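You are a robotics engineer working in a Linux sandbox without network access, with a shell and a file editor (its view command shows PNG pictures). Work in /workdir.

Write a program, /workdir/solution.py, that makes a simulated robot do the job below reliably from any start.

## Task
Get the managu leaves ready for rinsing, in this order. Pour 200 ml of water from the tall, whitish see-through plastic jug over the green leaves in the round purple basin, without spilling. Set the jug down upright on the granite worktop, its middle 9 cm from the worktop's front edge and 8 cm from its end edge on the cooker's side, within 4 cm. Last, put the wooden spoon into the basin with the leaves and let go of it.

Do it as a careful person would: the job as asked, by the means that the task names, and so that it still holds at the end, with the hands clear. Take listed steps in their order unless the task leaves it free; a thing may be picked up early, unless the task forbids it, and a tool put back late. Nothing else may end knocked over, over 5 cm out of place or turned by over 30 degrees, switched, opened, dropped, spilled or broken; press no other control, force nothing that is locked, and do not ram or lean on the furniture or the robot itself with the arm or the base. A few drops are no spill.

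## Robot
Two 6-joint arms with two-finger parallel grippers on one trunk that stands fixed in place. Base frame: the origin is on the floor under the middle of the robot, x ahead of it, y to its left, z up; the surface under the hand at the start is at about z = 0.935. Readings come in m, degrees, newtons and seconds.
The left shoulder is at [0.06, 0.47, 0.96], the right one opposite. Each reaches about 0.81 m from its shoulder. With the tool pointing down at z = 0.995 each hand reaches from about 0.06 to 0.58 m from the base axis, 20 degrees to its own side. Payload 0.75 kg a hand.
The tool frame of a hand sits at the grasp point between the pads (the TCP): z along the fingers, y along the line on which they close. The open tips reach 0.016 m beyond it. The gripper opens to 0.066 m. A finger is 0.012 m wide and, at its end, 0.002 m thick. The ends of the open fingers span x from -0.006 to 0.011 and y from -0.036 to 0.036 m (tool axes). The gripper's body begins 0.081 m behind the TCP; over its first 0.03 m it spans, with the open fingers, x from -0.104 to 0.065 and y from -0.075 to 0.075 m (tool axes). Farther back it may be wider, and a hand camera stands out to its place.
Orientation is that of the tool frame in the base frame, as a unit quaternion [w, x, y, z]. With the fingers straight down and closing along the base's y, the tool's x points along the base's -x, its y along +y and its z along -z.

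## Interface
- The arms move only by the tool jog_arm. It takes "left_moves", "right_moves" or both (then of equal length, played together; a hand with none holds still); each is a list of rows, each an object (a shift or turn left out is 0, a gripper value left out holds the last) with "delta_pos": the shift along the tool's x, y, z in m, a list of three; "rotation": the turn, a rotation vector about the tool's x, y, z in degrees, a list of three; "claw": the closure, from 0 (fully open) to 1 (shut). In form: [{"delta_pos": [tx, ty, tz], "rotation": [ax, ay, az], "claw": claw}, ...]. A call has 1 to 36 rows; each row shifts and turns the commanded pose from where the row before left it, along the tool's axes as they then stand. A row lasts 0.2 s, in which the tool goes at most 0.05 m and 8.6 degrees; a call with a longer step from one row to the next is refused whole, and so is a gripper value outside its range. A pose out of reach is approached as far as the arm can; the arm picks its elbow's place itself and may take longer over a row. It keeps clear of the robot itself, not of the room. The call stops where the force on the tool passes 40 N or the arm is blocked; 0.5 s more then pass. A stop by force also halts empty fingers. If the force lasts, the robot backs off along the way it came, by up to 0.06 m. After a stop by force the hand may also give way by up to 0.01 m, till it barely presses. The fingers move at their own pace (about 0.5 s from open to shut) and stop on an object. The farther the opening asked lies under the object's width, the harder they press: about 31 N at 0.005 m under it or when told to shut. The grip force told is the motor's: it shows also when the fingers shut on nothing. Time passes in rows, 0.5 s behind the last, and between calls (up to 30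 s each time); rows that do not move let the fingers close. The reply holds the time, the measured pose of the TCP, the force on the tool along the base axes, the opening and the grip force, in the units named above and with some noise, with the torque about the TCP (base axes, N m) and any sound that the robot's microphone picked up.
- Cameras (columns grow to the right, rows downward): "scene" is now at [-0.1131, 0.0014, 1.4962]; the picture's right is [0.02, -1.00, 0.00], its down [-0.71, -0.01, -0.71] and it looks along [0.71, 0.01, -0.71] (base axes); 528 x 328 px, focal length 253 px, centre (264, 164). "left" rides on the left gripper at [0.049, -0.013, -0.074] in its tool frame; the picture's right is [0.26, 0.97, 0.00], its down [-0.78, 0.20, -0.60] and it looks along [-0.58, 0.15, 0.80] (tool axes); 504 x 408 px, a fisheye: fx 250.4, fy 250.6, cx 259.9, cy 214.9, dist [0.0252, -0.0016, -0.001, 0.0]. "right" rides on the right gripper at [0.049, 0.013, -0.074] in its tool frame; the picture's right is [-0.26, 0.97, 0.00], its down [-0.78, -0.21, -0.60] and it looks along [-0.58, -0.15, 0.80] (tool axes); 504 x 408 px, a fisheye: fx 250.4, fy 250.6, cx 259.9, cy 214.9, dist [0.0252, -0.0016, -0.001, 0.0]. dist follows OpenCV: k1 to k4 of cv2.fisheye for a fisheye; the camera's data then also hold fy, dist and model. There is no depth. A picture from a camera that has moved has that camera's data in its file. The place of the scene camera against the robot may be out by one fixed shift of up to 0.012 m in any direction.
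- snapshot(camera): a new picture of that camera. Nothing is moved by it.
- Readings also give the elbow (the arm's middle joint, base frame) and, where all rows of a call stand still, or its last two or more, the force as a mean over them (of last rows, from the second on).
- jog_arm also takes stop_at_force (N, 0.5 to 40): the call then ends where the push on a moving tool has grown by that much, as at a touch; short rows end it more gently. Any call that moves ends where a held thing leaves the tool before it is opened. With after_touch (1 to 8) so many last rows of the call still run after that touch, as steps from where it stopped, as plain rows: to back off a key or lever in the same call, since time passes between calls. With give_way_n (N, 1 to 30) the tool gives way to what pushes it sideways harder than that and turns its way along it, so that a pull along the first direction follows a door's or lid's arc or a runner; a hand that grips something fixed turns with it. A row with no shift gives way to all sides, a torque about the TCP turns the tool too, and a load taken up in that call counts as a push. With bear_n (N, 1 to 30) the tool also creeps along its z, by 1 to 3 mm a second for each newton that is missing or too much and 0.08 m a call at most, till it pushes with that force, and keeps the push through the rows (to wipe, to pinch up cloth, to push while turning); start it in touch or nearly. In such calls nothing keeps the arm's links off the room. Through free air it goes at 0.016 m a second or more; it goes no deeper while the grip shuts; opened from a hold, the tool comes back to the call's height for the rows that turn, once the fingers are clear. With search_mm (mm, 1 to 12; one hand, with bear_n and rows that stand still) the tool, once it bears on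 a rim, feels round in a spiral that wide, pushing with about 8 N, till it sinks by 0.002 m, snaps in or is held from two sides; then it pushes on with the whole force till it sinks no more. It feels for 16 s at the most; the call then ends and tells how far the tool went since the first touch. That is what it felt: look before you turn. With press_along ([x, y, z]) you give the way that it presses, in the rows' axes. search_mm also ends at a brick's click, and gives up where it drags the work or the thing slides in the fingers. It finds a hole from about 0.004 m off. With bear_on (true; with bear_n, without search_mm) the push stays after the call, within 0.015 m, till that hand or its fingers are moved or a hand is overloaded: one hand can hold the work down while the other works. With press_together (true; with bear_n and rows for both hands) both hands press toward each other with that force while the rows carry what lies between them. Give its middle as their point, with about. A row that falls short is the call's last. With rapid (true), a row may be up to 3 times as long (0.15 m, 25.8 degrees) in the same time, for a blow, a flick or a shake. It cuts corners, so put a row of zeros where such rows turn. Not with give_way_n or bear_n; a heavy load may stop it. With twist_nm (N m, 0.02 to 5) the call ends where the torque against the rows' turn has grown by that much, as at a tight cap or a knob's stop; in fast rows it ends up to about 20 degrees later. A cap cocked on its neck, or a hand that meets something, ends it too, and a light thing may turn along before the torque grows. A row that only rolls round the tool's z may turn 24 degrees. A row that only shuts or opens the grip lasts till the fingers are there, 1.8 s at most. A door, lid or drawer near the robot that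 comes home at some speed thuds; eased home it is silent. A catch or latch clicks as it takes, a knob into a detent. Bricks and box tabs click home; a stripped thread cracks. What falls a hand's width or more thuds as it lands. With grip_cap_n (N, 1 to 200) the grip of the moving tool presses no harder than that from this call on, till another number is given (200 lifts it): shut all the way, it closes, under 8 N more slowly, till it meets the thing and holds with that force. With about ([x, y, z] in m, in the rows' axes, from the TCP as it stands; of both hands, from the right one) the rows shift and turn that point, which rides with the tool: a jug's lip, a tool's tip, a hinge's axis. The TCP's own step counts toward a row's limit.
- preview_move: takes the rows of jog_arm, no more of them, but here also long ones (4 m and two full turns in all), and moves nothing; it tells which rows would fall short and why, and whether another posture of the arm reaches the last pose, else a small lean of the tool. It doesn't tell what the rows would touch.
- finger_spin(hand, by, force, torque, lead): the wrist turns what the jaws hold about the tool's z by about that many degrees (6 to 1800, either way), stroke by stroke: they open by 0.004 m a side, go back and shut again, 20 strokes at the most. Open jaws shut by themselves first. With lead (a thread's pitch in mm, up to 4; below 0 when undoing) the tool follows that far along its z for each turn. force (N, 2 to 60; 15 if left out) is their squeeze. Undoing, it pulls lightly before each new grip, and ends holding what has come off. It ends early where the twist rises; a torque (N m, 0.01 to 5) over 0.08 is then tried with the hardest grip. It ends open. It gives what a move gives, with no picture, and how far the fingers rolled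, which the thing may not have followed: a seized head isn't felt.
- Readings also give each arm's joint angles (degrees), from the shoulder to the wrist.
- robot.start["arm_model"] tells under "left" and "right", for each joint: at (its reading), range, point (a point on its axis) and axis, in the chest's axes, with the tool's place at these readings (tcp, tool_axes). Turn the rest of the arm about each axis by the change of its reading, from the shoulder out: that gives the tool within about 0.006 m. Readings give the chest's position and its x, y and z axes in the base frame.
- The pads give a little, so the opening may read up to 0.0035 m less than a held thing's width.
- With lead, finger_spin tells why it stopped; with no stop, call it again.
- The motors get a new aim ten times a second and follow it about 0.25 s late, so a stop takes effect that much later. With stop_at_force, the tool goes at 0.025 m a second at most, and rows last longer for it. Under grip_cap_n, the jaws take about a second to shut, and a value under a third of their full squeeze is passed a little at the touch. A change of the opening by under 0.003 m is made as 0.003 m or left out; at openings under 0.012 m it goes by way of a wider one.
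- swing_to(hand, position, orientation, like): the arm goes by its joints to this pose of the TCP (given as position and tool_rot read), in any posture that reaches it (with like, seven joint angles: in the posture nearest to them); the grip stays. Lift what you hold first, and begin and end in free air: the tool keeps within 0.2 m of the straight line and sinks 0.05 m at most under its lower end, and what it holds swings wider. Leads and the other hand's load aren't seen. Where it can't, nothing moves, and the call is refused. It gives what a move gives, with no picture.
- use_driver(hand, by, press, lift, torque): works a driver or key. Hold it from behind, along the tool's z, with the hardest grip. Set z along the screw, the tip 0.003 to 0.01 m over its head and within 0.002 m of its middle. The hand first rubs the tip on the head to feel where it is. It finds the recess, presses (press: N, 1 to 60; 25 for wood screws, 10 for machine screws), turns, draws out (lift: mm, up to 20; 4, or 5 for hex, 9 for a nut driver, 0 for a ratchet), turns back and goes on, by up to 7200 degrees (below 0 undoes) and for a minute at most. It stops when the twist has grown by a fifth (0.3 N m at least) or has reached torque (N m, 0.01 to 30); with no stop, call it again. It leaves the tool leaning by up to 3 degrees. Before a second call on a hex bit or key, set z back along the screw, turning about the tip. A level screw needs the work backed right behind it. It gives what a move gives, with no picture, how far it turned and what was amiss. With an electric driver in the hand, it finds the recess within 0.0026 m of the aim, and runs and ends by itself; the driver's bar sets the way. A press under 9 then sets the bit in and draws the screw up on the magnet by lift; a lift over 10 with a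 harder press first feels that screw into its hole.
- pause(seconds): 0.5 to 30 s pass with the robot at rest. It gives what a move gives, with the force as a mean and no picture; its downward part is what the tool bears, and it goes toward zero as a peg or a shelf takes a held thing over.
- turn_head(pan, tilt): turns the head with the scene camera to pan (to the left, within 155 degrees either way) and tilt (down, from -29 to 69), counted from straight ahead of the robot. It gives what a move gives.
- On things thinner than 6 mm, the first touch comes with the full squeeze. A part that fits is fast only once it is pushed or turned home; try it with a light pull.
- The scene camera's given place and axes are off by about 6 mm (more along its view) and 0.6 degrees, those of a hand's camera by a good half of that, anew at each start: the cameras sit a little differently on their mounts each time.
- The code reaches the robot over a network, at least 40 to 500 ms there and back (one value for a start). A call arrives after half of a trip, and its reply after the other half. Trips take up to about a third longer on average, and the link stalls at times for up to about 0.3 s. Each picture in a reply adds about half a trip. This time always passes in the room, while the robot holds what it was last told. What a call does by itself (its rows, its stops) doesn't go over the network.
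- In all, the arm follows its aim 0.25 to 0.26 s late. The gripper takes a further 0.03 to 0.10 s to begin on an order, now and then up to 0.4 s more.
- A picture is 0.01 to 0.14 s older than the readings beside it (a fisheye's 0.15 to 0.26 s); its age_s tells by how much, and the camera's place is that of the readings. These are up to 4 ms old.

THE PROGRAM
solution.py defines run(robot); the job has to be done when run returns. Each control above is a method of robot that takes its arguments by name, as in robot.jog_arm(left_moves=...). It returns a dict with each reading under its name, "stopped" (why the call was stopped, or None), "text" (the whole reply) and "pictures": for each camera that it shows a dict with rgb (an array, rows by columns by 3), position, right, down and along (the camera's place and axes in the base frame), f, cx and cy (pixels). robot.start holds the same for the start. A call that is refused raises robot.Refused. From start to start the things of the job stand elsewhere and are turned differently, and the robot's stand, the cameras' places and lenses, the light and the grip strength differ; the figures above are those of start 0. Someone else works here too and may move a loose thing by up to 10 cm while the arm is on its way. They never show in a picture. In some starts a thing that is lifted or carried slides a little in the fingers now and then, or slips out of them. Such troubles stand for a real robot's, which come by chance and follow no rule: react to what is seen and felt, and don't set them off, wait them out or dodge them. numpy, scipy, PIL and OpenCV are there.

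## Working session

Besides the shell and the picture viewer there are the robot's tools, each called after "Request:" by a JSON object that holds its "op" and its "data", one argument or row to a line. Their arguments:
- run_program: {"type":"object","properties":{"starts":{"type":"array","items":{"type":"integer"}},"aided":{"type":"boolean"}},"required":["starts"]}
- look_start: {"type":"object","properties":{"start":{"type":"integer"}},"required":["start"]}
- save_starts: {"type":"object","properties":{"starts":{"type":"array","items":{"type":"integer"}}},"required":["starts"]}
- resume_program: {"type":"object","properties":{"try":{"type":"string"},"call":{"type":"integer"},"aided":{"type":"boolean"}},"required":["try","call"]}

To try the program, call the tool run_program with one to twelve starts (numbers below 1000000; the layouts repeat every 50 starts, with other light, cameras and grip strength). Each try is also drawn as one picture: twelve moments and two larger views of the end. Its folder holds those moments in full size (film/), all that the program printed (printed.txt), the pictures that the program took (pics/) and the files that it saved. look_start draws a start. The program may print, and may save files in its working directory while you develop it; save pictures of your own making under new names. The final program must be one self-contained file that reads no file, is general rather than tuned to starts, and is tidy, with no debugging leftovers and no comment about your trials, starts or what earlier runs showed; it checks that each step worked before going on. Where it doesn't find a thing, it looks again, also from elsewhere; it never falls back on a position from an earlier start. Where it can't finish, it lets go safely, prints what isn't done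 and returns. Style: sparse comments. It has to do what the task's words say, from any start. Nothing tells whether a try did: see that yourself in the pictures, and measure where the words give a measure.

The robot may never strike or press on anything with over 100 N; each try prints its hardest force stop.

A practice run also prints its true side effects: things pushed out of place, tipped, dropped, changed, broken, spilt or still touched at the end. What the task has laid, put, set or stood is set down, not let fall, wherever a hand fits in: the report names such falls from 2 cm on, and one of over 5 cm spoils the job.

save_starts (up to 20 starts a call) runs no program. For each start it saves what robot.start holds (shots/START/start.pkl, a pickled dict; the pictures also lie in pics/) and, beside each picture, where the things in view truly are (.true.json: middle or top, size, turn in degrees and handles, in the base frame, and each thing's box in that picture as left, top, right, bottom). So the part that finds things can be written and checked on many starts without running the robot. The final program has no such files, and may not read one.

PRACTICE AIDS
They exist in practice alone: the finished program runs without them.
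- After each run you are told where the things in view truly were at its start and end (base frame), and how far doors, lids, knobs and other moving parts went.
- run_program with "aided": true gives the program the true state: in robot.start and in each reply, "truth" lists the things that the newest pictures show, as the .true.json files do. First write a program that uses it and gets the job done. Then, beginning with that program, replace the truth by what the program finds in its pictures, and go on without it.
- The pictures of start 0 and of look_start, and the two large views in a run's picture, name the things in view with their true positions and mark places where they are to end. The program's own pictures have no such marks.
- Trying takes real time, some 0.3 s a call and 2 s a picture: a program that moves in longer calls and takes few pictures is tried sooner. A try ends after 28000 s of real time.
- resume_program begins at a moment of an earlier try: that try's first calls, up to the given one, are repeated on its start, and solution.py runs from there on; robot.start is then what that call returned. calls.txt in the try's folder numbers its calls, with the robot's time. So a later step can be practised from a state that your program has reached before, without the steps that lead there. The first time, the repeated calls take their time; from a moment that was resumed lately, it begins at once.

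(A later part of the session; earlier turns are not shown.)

View /workdir/dev/s49.png

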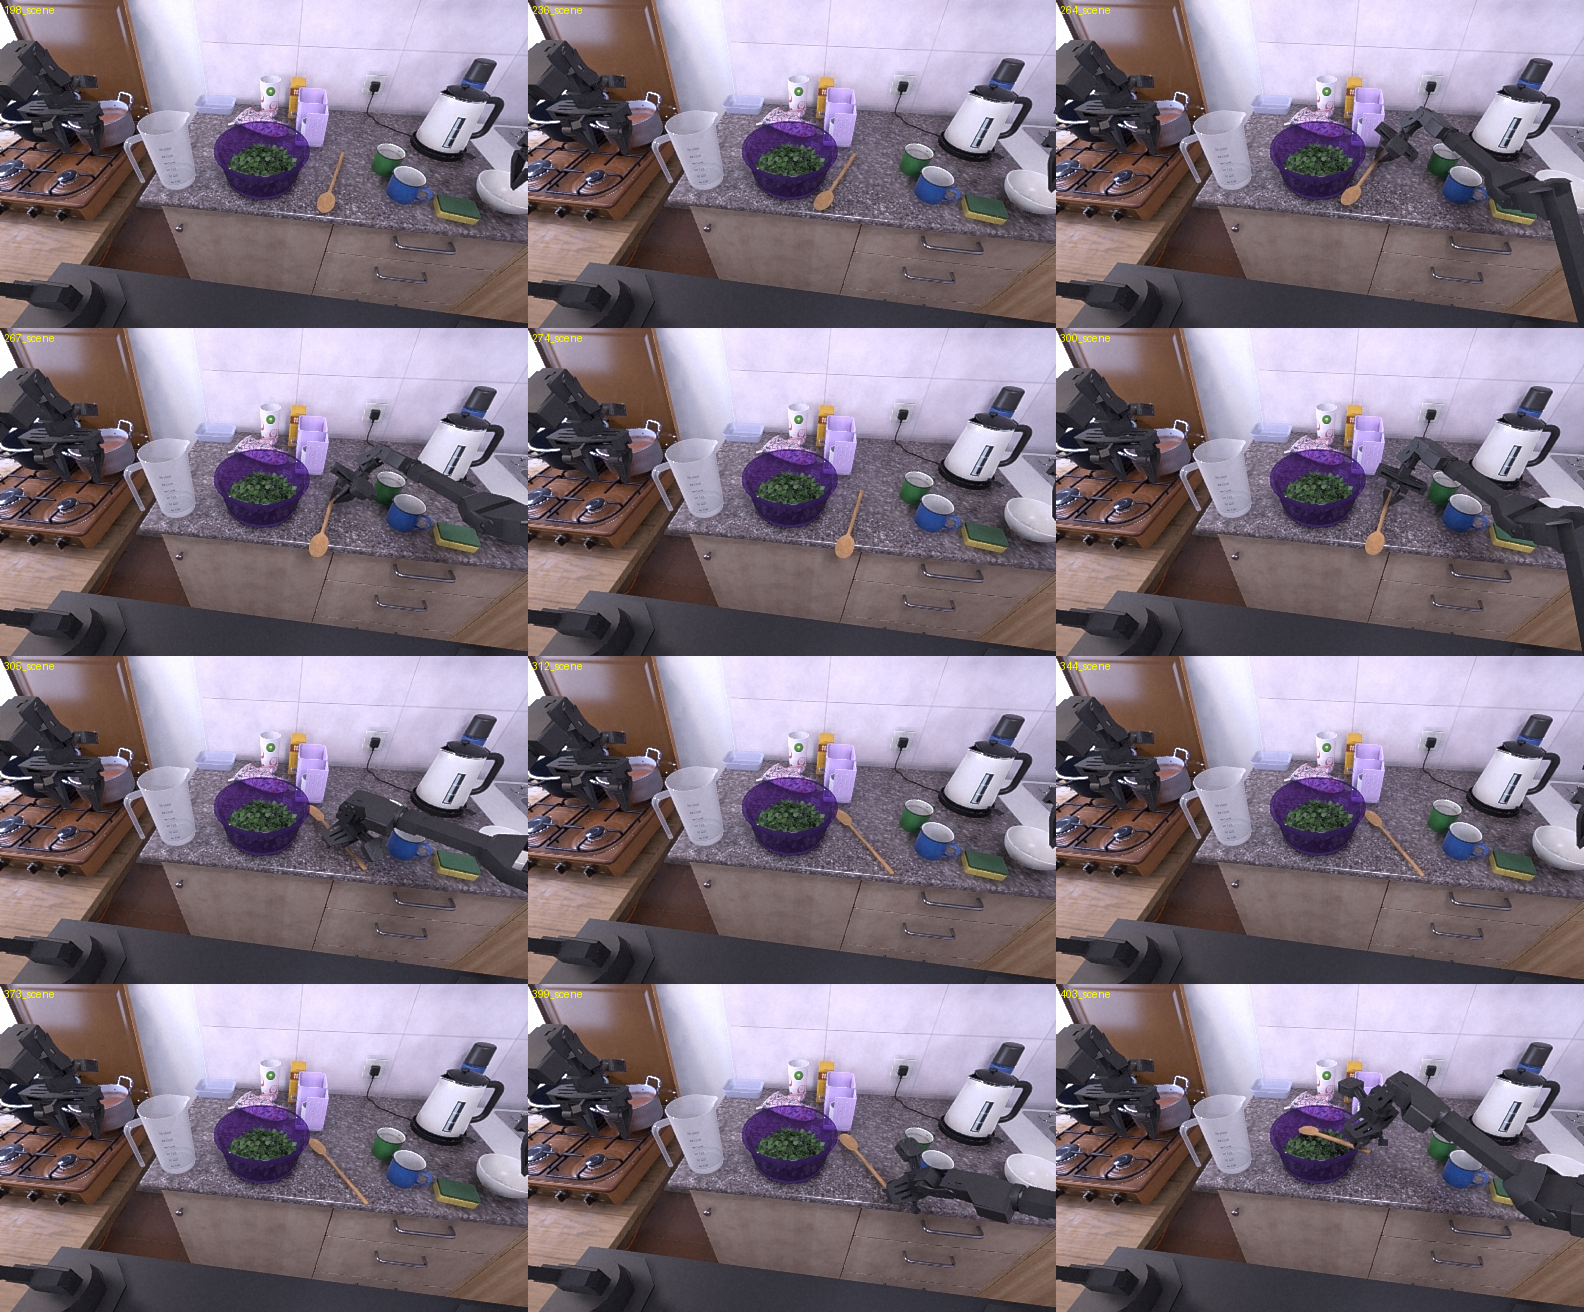

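```bash
cd /workdir; python3 - <<'E'
import numpy as np
rows={45:((0.427,0.263),(0.43,0.25),(0.42,-0.059),(0.462,-0.059)),
46:((0.434,0.308),(0.43,0.30),(0.5,-0.053),(0.471,-0.034)),
47:((0.335,0.311),(0.33,0.30),(0.362,0.022),(0.366,-0.018)),
48:((0.341,0.257),(0.33,0.25),(0.38,-0.109),(0.345,-0.091)),
49:((0.426,0.355),(0.43,0.35),(0.473,0.052),(0.497,0.085))}
for s,(j,g,sp,b) in rows.items():
    print(s,'jug off goal %.1f cm'%(100*np.hypot(*np.subtract(j,g))),'spoon from basin centre %.1f cm'%(100*np.hypot(*np.subtract(sp,b))))
E
for r in runs/036_start4* runs/037_start4*; do md5sum $r/solution.py; done; md5sum solution.py; grep -n "ATTEMPTS" solution.py; grep -n -E "open\(|truth|pickle|imread|np\.load|sleep" solution.py; echo ---; grep -n -E '#|"""' solution.py | cut -c1-170
```

```text
45 jug off goal 1.3 cm spoon from basin centre 4.2 cm
46 jug off goal 0.9 cm spoon from basin centre 3.5 cm
47 jug off goal 1.2 cm spoon from basin centre 4.0 cm
48 jug off goal 1.3 cm spoon from basin centre 3.9 cm
49 jug off goal 0.6 cm spoon from basin centre 4.1 cm
a682474911a1d6050bb0e7f1ab0eab9f  runs/036_start40/solution.py
a682474911a1d6050bb0e7f1ab0eab9f  runs/036_start41/solution.py
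a682474911a1d6050bb0e7f1ab0eab9f  runs/036_start42/solution.py
a682474911a1d6050bb0e7f1ab0eab9f  runs/036_start43/solution.py
a682474911a1d6050bb0e7f1ab0eab9f  runs/036_start44/solution.py
a682474911a1d6050bb0e7f1ab0eab9f  runs/037_start45/solution.py
a682474911a1d6050bb0e7f1ab0eab9f  runs/037_start46/solution.py
a682474911a1d6050bb0e7f1ab0eab9f  runs/037_start47/solution.py
a682474911a1d6050bb0e7f1ab0eab9f  runs/037_start48/solution.py
a682474911a1d6050bb0e7f1ab0eab9f  runs/037_start49/solution.py
a682474911a1d6050bb0e7f1ab0eab9f  solution.py
1352:ATTEMPTS = 8
1883:        if not attempt(step, ATTEMPTS):
---
1:"""Pour 200 ml of water over the leaves, set the jug down, put the spoon into the basin."""
15:    """A step that did not work."""
18:# ---------------------------------------------------------------- geometry
69:    """Axes with this z, and their x as near as may be to this x."""
95:    """T shifted by x[:3] and turned about its origin by x[3:], in base axes."""
100:    """Poses on the straight way from A to B, A left out."""
120:# ---------------------------------------------------------------- arm kinematics
133:    """Tool pose, elbow and wrist for joint angles q."""
148:    """Joint angles with the elbow up and the wrist bent forward; NaN if well out of reach."""
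163:    """Degrees left to the joints' ends, to a stretched elbow, to a straight wrist and to a wrist over the shoulder."""
171:# ---------------------------------------------------------------- pictures
174:    """A picture with its camera; T is the best known pose of the camera."""
212:        """Directions in the camera's own axes."""
222:        """Leave out of the picture what lies behind these sets of points."""
239:        """The picture laid onto a level plane, rows along x, and where that is seen."""
245:# ---------------------------------------------------------------- calibration on the granite's speckles
248:    """Features of the worktop: their places in plan, their rays and their descriptors."""
282:    """Joint offsets, a shift and the camera's seat, fitted so that the hand's pictures of the worktop agree."""
298:        """The true tool pose at the readings q."""
303:        """The joint readings at which the tool truly is at T."""
319:        """Turn and shift the whole arm, which the worktop cannot tell, so that a place is seen where it is known to be."""
327:        """Take a picture into the fit; tells whether it shares speckles with an earlier one."""
365:# ---------------------------------------------------------------- fitting shapes to edges
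368:    """Points on a model's edges with their tangents and the way to the darker side."""
385:    """How well a picture falls off across these edge points, each counting for 1 at most."""
391:    """Offsets to the three steepest falls near each edge point, and their heights; in a colour image any change counts."""
407:    """The change that puts most points, which move by J, on one of their edges, and their distances from these."""
422:    """Fit x so that the edges of model(x) lie on the pictures' edges.
425:    Returns x and, for each entry, the share of its points in sight that found their edge."""
444:    """An entry for fit_edges: the outline of a thing at the pose placing(x)."""
451:# ---------------------------------------------------------------- the jug: origin under its axis, x toward the spout
470:    """The jug's outline as seen from eye, in the jug's frame."""
490:    """Whether the lines of sight through these points miss the jug's body."""
526:    """Millilitres in the jug at pose T when the surface is at that height."""
541:    """Place and turn of the jug on the worktop, and the share of its outline that was seen."""
554:    """The standing jug's pose in one picture if it is about at T, and the share of its outline that shows."""
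566:    """The pose of the jug in the air, from its outline, and the share of that which was seen."""
578:    """The pose at which the jug hangs by its handle, and its share of the outline; a pose near T is favoured."""
591:    """The millilitres that the jug keeps at this pose; the water leaves it at the root of the spout."""
602:    """Where the water's surface meets the floor and the wall of the tilted jug, in its frame: left, right, chord."""
625:    """The tilted jug's pose and the millilitres in it, from a picture into its mouth, and how much of both showed."""
647:# ---------------------------------------------------------------- finding things
656:    """How much wider than usual to look across an edge, to allow for a few millimetres at this place."""
661:    """The best place for a round thing with this outline, and the share of the outline that shows there."""
683:    """The middle of the purple basin's foot, or None; it may look nearer or farther than the camera's data say."""
699:    """The middle of the jug's foot, from its body's outline alone, or None."""
706:    """How many points of this outline of the jug show, less those that fail to."""
712:    """The standing jug's pose from those pictures that agree with the newest, and how many more are needed."""
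723:    """From 0 to 1, how speckled each place of the plan looks."""
733:    """The places of the plan where one of the newest pictures shows the same speckles as another picture."""
744:    """Where the granite ends at the front and on the left, or None; its map spreads a little over the edges."""
759:    """For points in the spoon's frame, which has x toward the bowl: 1 within its outline, -1 just outside, else 0."""
771:    """From -1 to 1, how wooden these points look; 0 where they are hidden or not seen against the worktop."""
784:    """The spoon's pose that suits the pictures best, with about this spread of its shifts and turns about the hinge."""
810:    """The pose of the wooden spoon in pictures from several places, or None."""
832:    """The area of wood that shows through the basin's mouth."""
838:# ---------------------------------------------------------------- keeping clear
858:    """Points on the fingers, then on the rest of the hand."""
878:    """Where the things of the job are, and how far points are from them and from the other things."""
891:        """To the basin's flaring wall, from either side."""
906:        """To the wall, and to what stands along the back and at the far end of the worktop."""
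913:        """For a hand on its way."""
922:        """Note how far each place on the worktop is from where something other than the spoon may stand."""
931:        """For the spoon and the fingers, which may go down to the bare worktop and into the basin."""
939:        """For the points of an arm, of which only the fingers may go into the basin."""
946:# ---------------------------------------------------------------- an arm
973:        """Go along these joint readings."""
998:        """Joint readings along straight lines from here through these poses."""
1005:        """The joints are soft: go on asking for what is missing."""
1016:        """Points on the hand and round the forearm."""
1025:        """The least distance of the hand and the forearm from things, for each set of joint readings."""
1030:        """For each path of tool poses, its room to the joints' ends and to things: 1 is ample, under 0 is none."""
1037:        """A way through free air to these joint readings, or None."""
1055:        """Go through free air to these joint readings; check is called every few centimetres."""
1067:        """The view in its true place, without what the fingers hide."""
1079:        """Joint readings that put the camera at one of the eyes, with the target above the fingers."""
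1087:        """Go where the camera, at one of the eyes and rather a high one, has all these points in sight."""
1101:        """The share of the arm that hides the basin from the head."""
1106:        """The trouble of not seeing something; the next look is to be from elsewhere."""
1111:        """Go to the first of these joint readings to which there is a free way."""
1118:        """Pictures of the target with the wrist bent in ways as different as may be."""
1128:# ---------------------------------------------------------------- planning
1144:    """The poses on the last stretch to each pose T."""
1149:    """In the jug's frame: one finger between handle and wall, pointing along the wall and down by lean."""
1161:    """Grips across the spoon's handle, in its frame, with the tips at the worktop, and how well each is liked."""
1169:    """The jug on its way from upright beside the basin to pouring, with its lip over spot."""
1177:    """The spoon with its bowl on the leaves and its handle on the basin's rim."""
1190:    """The ease of the best way to pour with this grip, the spot under the lip, and the bearing."""
1203:    """The ease of coming to standing jugs with this grip and of lifting them."""
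1210:    """The ease of the best way to carry the jug from start to one of the ends, and its poses.
1212:    Where the wrist would pass through straight, the hand rises or dips its fingers on the way."""
1234:    """A grip on the rim and a way to shift the jug to one of the places; worth rates jugs that stand there."""
1259:    """The ease of coming down to these poses along the fingers, and of rising from them."""
1268:    """For each grip on the spoon, the ease of the best way to lay it into the basin, and the spoon's pose there."""
1279:    """The fingertips are to be over the worktop."""
1285:    """The spoon raised to this height, drawn toward the shoulder, and levelled to this share."""
1293:    """The ease of the best low way to carry the spoon from start to end, over the worktop, and its joint readings."""
1321:    """A grip on the spoon, and a better place on the worktop if it cannot go into the basin from where it lies."""
1346:# ---------------------------------------------------------------- the job
1365:    """The jug tipped further by this angle about one of its points."""
1371:    """The left hand handles the jug while the right one watches; the right one handles the spoon."""
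1382:    # ---- looking
1385:        """What find makes of the scene camera's picture; the head is turned until it makes something of it."""
1395:        """The jug's rough place, from the scene camera or else from the left hand."""
1408:        """Note where the basin is, and tell how far it has moved; a hand's picture corrects the scene camera."""
1424:        """Rough places of the things from the scene camera, then both hands' calibration and the exact places."""
1449:        """The left camera measures the standing jug."""
1463:        """Measure the jug, with the right camera set to watch it and made to agree on its place."""
1479:        """Where the right camera sees the standing jug, which may be about so far off its known place."""
1499:        """Note how the jug now sits in the hand; tells whether it was seen."""
1510:    # ---- taking the jug
1517:        """The jug at its goal, turned in many ways."""
1521:        """A function that tells, for standing jugs, the ease of the whole job with each grip; and the best it can be."""
1536:        """Bring the left hand to this grip on the standing jug, and shut it."""
1559:        """Take the jug by its rim and stand it so that its handle can be taken."""
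1579:        """Hold the jug by its handle, a little above the worktop."""
1607:    # ---- pouring
1610:        """Tip the jug along its way, from the tilt that it has to this one."""
1616:        """End the flow by raising the spout."""
1628:        """Bring the right camera to where it will look into the jug at these poses, from near if it can."""
1640:        """The millilitres in the tilted jug."""
1652:        """Tip the jug nearly as far as it keeps its water, and tell how much that is."""
1699:    # ---- setting the jug down
1732:    # ---- the spoon
1773:            # From so near, the spoon's place is uncertain along its length.
1837:    # ---- when a step fails
1840:        """End any flow, and draw back a hand that holds nothing."""
1859:        """Put down what is still held."""
```

```bash
cd /workdir; python3 -c "
from PIL import Image, ImageDraw
import glob,os
rows=[]
for r in ['036_start41','037_start48','037_start45','037_start47']:
    fs=sorted(glob.glob(f'runs/{r}/pics/*_scene.png'))
    print(r,[os.path.basename(f)[:3] for f in fs[-18:]])
"; sed -n 1256,1353p solution.py
```

```text
036_start41 ['134', '137', '140', '143', '147', '151', '156', '181', '182', '186', '208', '215', '216', '220', '240', '244', '250', '251']
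037_start48 ['102', '104', '107', '110', '113', '116', '120', '126', '153', '154', '158', '185', '186', '190', '212', '215', '221', '222']
037_start45 ['135', '137', '140', '143', '146', '149', '153', '158', '183', '184', '188', '215', '216', '220', '242', '246', '252', '253']
037_start47 ['104', '106', '109', '112', '115', '118', '122', '128', '155', '156', '160', '179', '180', '184', '204', '209', '216', '217']


def reaching_ease(arm, room, T):
    """The ease of coming down to these poses along the fingers, and of rising from them."""
    way = np.concatenate([coming_in(T, 0.055), shifted(T, LIFT)[..., None, :, :]], -3)
    ease = np.full(T.shape[:-2], -1.0)
    steep = T[..., 2, 2] < -0.6
    ease[steep] = arm.ease(way[steep], room.low_hand_gap, SPOON_OPENING)
    return ease


def laying_ease(arm, room, grips):
    """For each grip on the spoon, the ease of the best way to lay it into the basin, and the spoon's pose there."""
    bearing, roll = grid(range(0, 360, 12), range(-45, 46, 15)).T
    spoons = lying(room.basin, bearing, roll)
    handle_end = apply(spoons, heading(180) * SPOON_LENGTH / 2)
    liking = np.minimum(np.minimum(room.kitchen_gap(handle_end), room.jug_gap(handle_end)) / 0.03, 1 - (roll / 70) ** 2)
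    liking *= 1 - np.abs(wrap(bearing - azimuth(room.spoon[:3, 0]))) / 900
    ease = reaching_ease(arm, room, spoons @ grips[:, None]) * np.maximum(liking, 0)
    return ease.max(1), spoons[np.argmax(ease, 1)]


def picking_ease(arm, room, spoon, grips):
    """The fingertips are to be over the worktop."""
    T = spoon @ grips
    return np.minimum(reaching_ease(arm, room, T), (backed(T, -0.016)[..., 0, 3] - room.corner[0] - 0.015) / 0.015)


def aloft(arm, spoon, height, pull, level):
    """The spoon raised to this height, drawn toward the shoulder, and levelled to this share."""
    x = spoon[:3, 0]
    turned = pose(spoon[:3, 3], rot(level * np.degrees(np.arcsin(x[2])) * heading(azimuth(x) + 90)) @ spoon[:3, :3])
    inward = unit((shoulder(arm.side) - spoon[:3, 3]) * [1, 1, 0])
    return shifted(turned, max(TOP + height - apply(turned, SPOON_POINTS)[:, 2].min(), 0) * UP + pull * inward)


def plan_spoon_way(arm, room, start, end, grip):
    """The ease of the best low way to carry the spoon from start to end, over the worktop, and its joint readings."""
    choices = grid((0.03, 0.08, 0.136, 0.16), (0, 0.05, 0.1), (0, 0.05, 0.1), (0, 1))
    stops = np.array([[start, aloft(arm, start, h, a, k), aloft(arm, end, h, b, k), end] for h, a, b, k in choices])
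    stops = arm.calibration.readings(stops @ grip)
    t, chance = np.linspace(0, 1, 17)[1:, None], np.random.default_rng(0)
    wanted = np.interp(np.arange(48), [0, 12, 35, 47], [0.01, 0.02, 0.02, 0.01])
    spare = np.maximum(0.008 - room.wall_gap(apply(np.array([start, end]), SPOON_POINTS)).min(1), 0)
    spare = np.interp(np.arange(48), [0, 12, 35, 47], [spare[0], 0, 0, spare[1]])
    for _ in range(5):
        paths = (stops[:, :-1, None] + t * np.diff(stops, axis=1)[:, :, None]).reshape(len(stops), -1, 6)
        ease = np.minimum(joint_margin(paths).min(1) / 6, 1)
        free = ease > 0
        spoons = arm.calibration.tool(paths[free]) @ inv(grip)
        points = apply(spoons, SPOON_POINTS)
        gap = np.min([room.low_gap(points).min(-1) + spare, points[..., 2].min(-1) - TOP,
                      spoons[..., 0, 3] - room.corner[0] - 0.025, arm.clearance(paths[free], room.low_hand_gap, 0.012)], 0)
        ease[free] = np.minimum(ease[free], (gap / wanted).min(1))
        worth = np.where(free, ease, -9) - np.nan_to_num(np.abs(np.diff(stops, axis=1)).sum((1, 2))) / 2000
        worth[free] -= 8 * spoons[..., 2, 3].max(1)
        order = np.argsort(-worth)
        if ease[order[0]] < -1.5:
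            break
        stops = np.repeat(stops[order[:3]], 16, 0)
        stops[:, 1:3] += chance.normal(size=(48, 2, 6)) * 0.15 * (np.arange(48) % 16)[:, None, None]
    return ease[order[0]], paths[order[0]]


def plan_spoon(arm, room):
    """A grip on the spoon, and a better place on the worktop if it cannot go into the basin from where it lies."""
    grips, liking = spoon_grips()
    picking = picking_ease(arm, room, room.spoon, grips) * liking
    laying, ends = laying_ease(arm, room, grips)
    laying *= liking
    direct = np.minimum(picking, laying) * (1 + 0.2 * np.maximum(picking, laying))
    plans = [(1.5 * direct[k], grips[k], ends[k], False) for k in np.argsort(-direct)[:8]]
    if direct.max() < 0.55:
        first, second = np.argsort(-picking)[:80], np.argsort(-laying)[:80]
        turns = (-30, -15, 0, 15, 30, 165, 180, 195)
        for x, y, turn in grid(np.arange(0.06, 0.23, 0.04), np.arange(-0.09, 0.1, 0.03), turns):
            spoon = pose([room.corner[0] + x, min(room.spoon[1, 3], room.basin[1] - 0.2) + y, TOP + SPOON_AXIS], rz(turn))
            points = apply(spoon, SPOON_POINTS)
            if min(room.low_gap(points).min(), room.basin_gap(points).min()) > 0.025 and (turn < 90 or x > 0.08):
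                there = np.minimum(picking[first], picking_ease(arm, room, spoon, grips[first]))
                onward = np.minimum(laying[second], picking_ease(arm, room, spoon, grips[second]) * liking[second])
                worth = min(there.max(), onward.max()) * (1 + 0.2 * max(there.max(), onward.max()))
                worth *= 1 - abs(wrap(turn - azimuth(room.spoon[:3, 0]))) / 900 - 1.5 * max(0.14 - x, 0) - 0.1 * abs(y)
                plans.append((worth, grips[first[np.argmax(there)]], spoon, True))
    for worth, grip, end, on_worktop in sorted(plans, key=lambda plan: -plan[0])[:30]:
        if worth > 0.08 and plan_spoon_way(arm, room, shifted(room.spoon, LIFT), shifted(end, LIFT), grip)[0] > 0.3:
            return grip, end if on_worktop else None
    return None, None


# ---------------------------------------------------------------- the job

WATER = 200.0
GOAL = np.array([0.09, -0.08, 0.0])
LEANS = (0, 8, 16)
SPOON_EYES = (0.01, 0.08, 0.15, 0.22), (0.24, 0.3)
ATTEMPTS = 8
```

```bash
cd /workdir; python3 -c "
from PIL import Image, ImageDraw
names=[('036_start41','181'),('036_start41','208'),('036_start41','215'),('037_start48','153'),('037_start48','185'),('037_start48','212'),('037_start45','183'),('037_start45','215'),('037_start45','252'),('037_start47','155'),('037_start47','179'),('037_start47','216')]
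W=Image.new('RGB',(3*528,4*328))
for i,(r,n) in enumerate(names):
    im=Image.open(f'runs/{r}/pics/{n}_scene.png').convert('RGB'); ImageDraw.Draw(im).text((4,4),r+' '+n,fill=(255,0,0))
    W.paste(im,((i%3)*528,(i//3)*328))
W.save('dev/setbacks.png')
"
```

```text
(no output)
```

View /workdir/dev/setbacks.png

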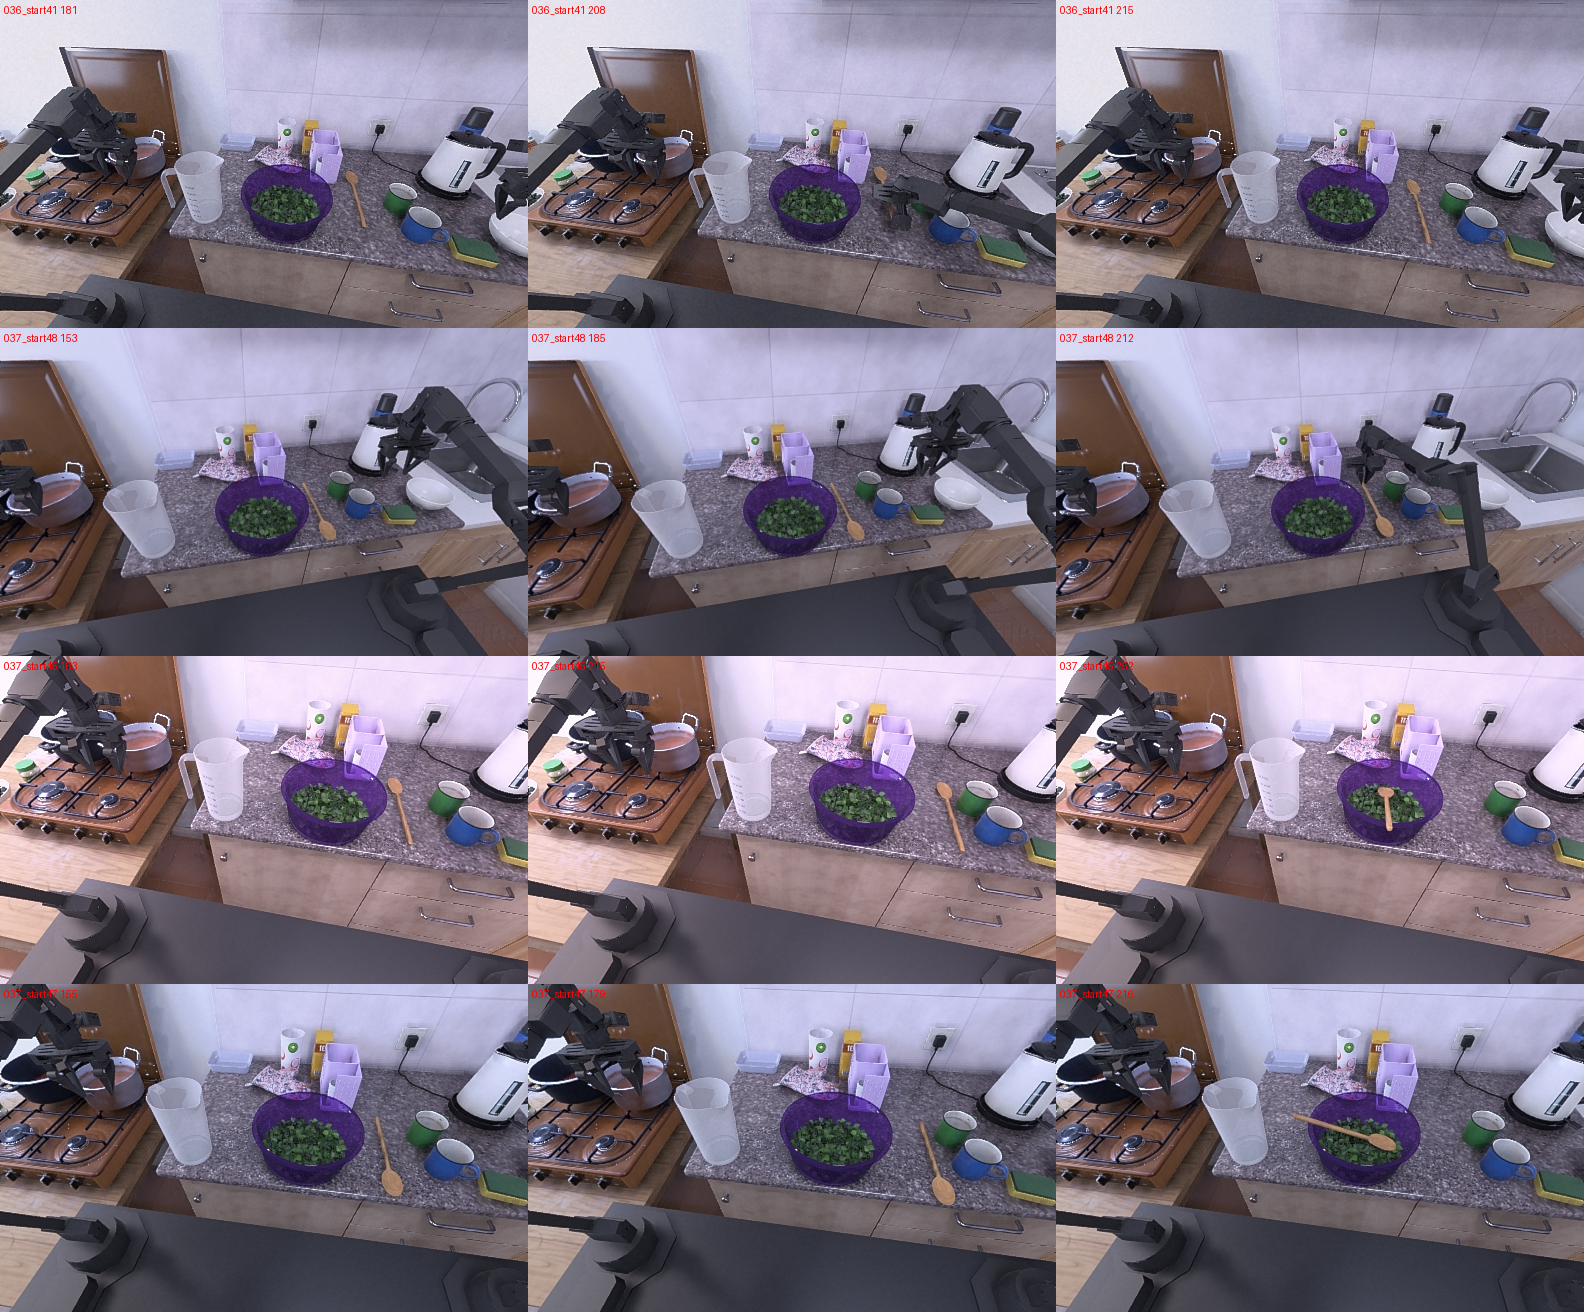

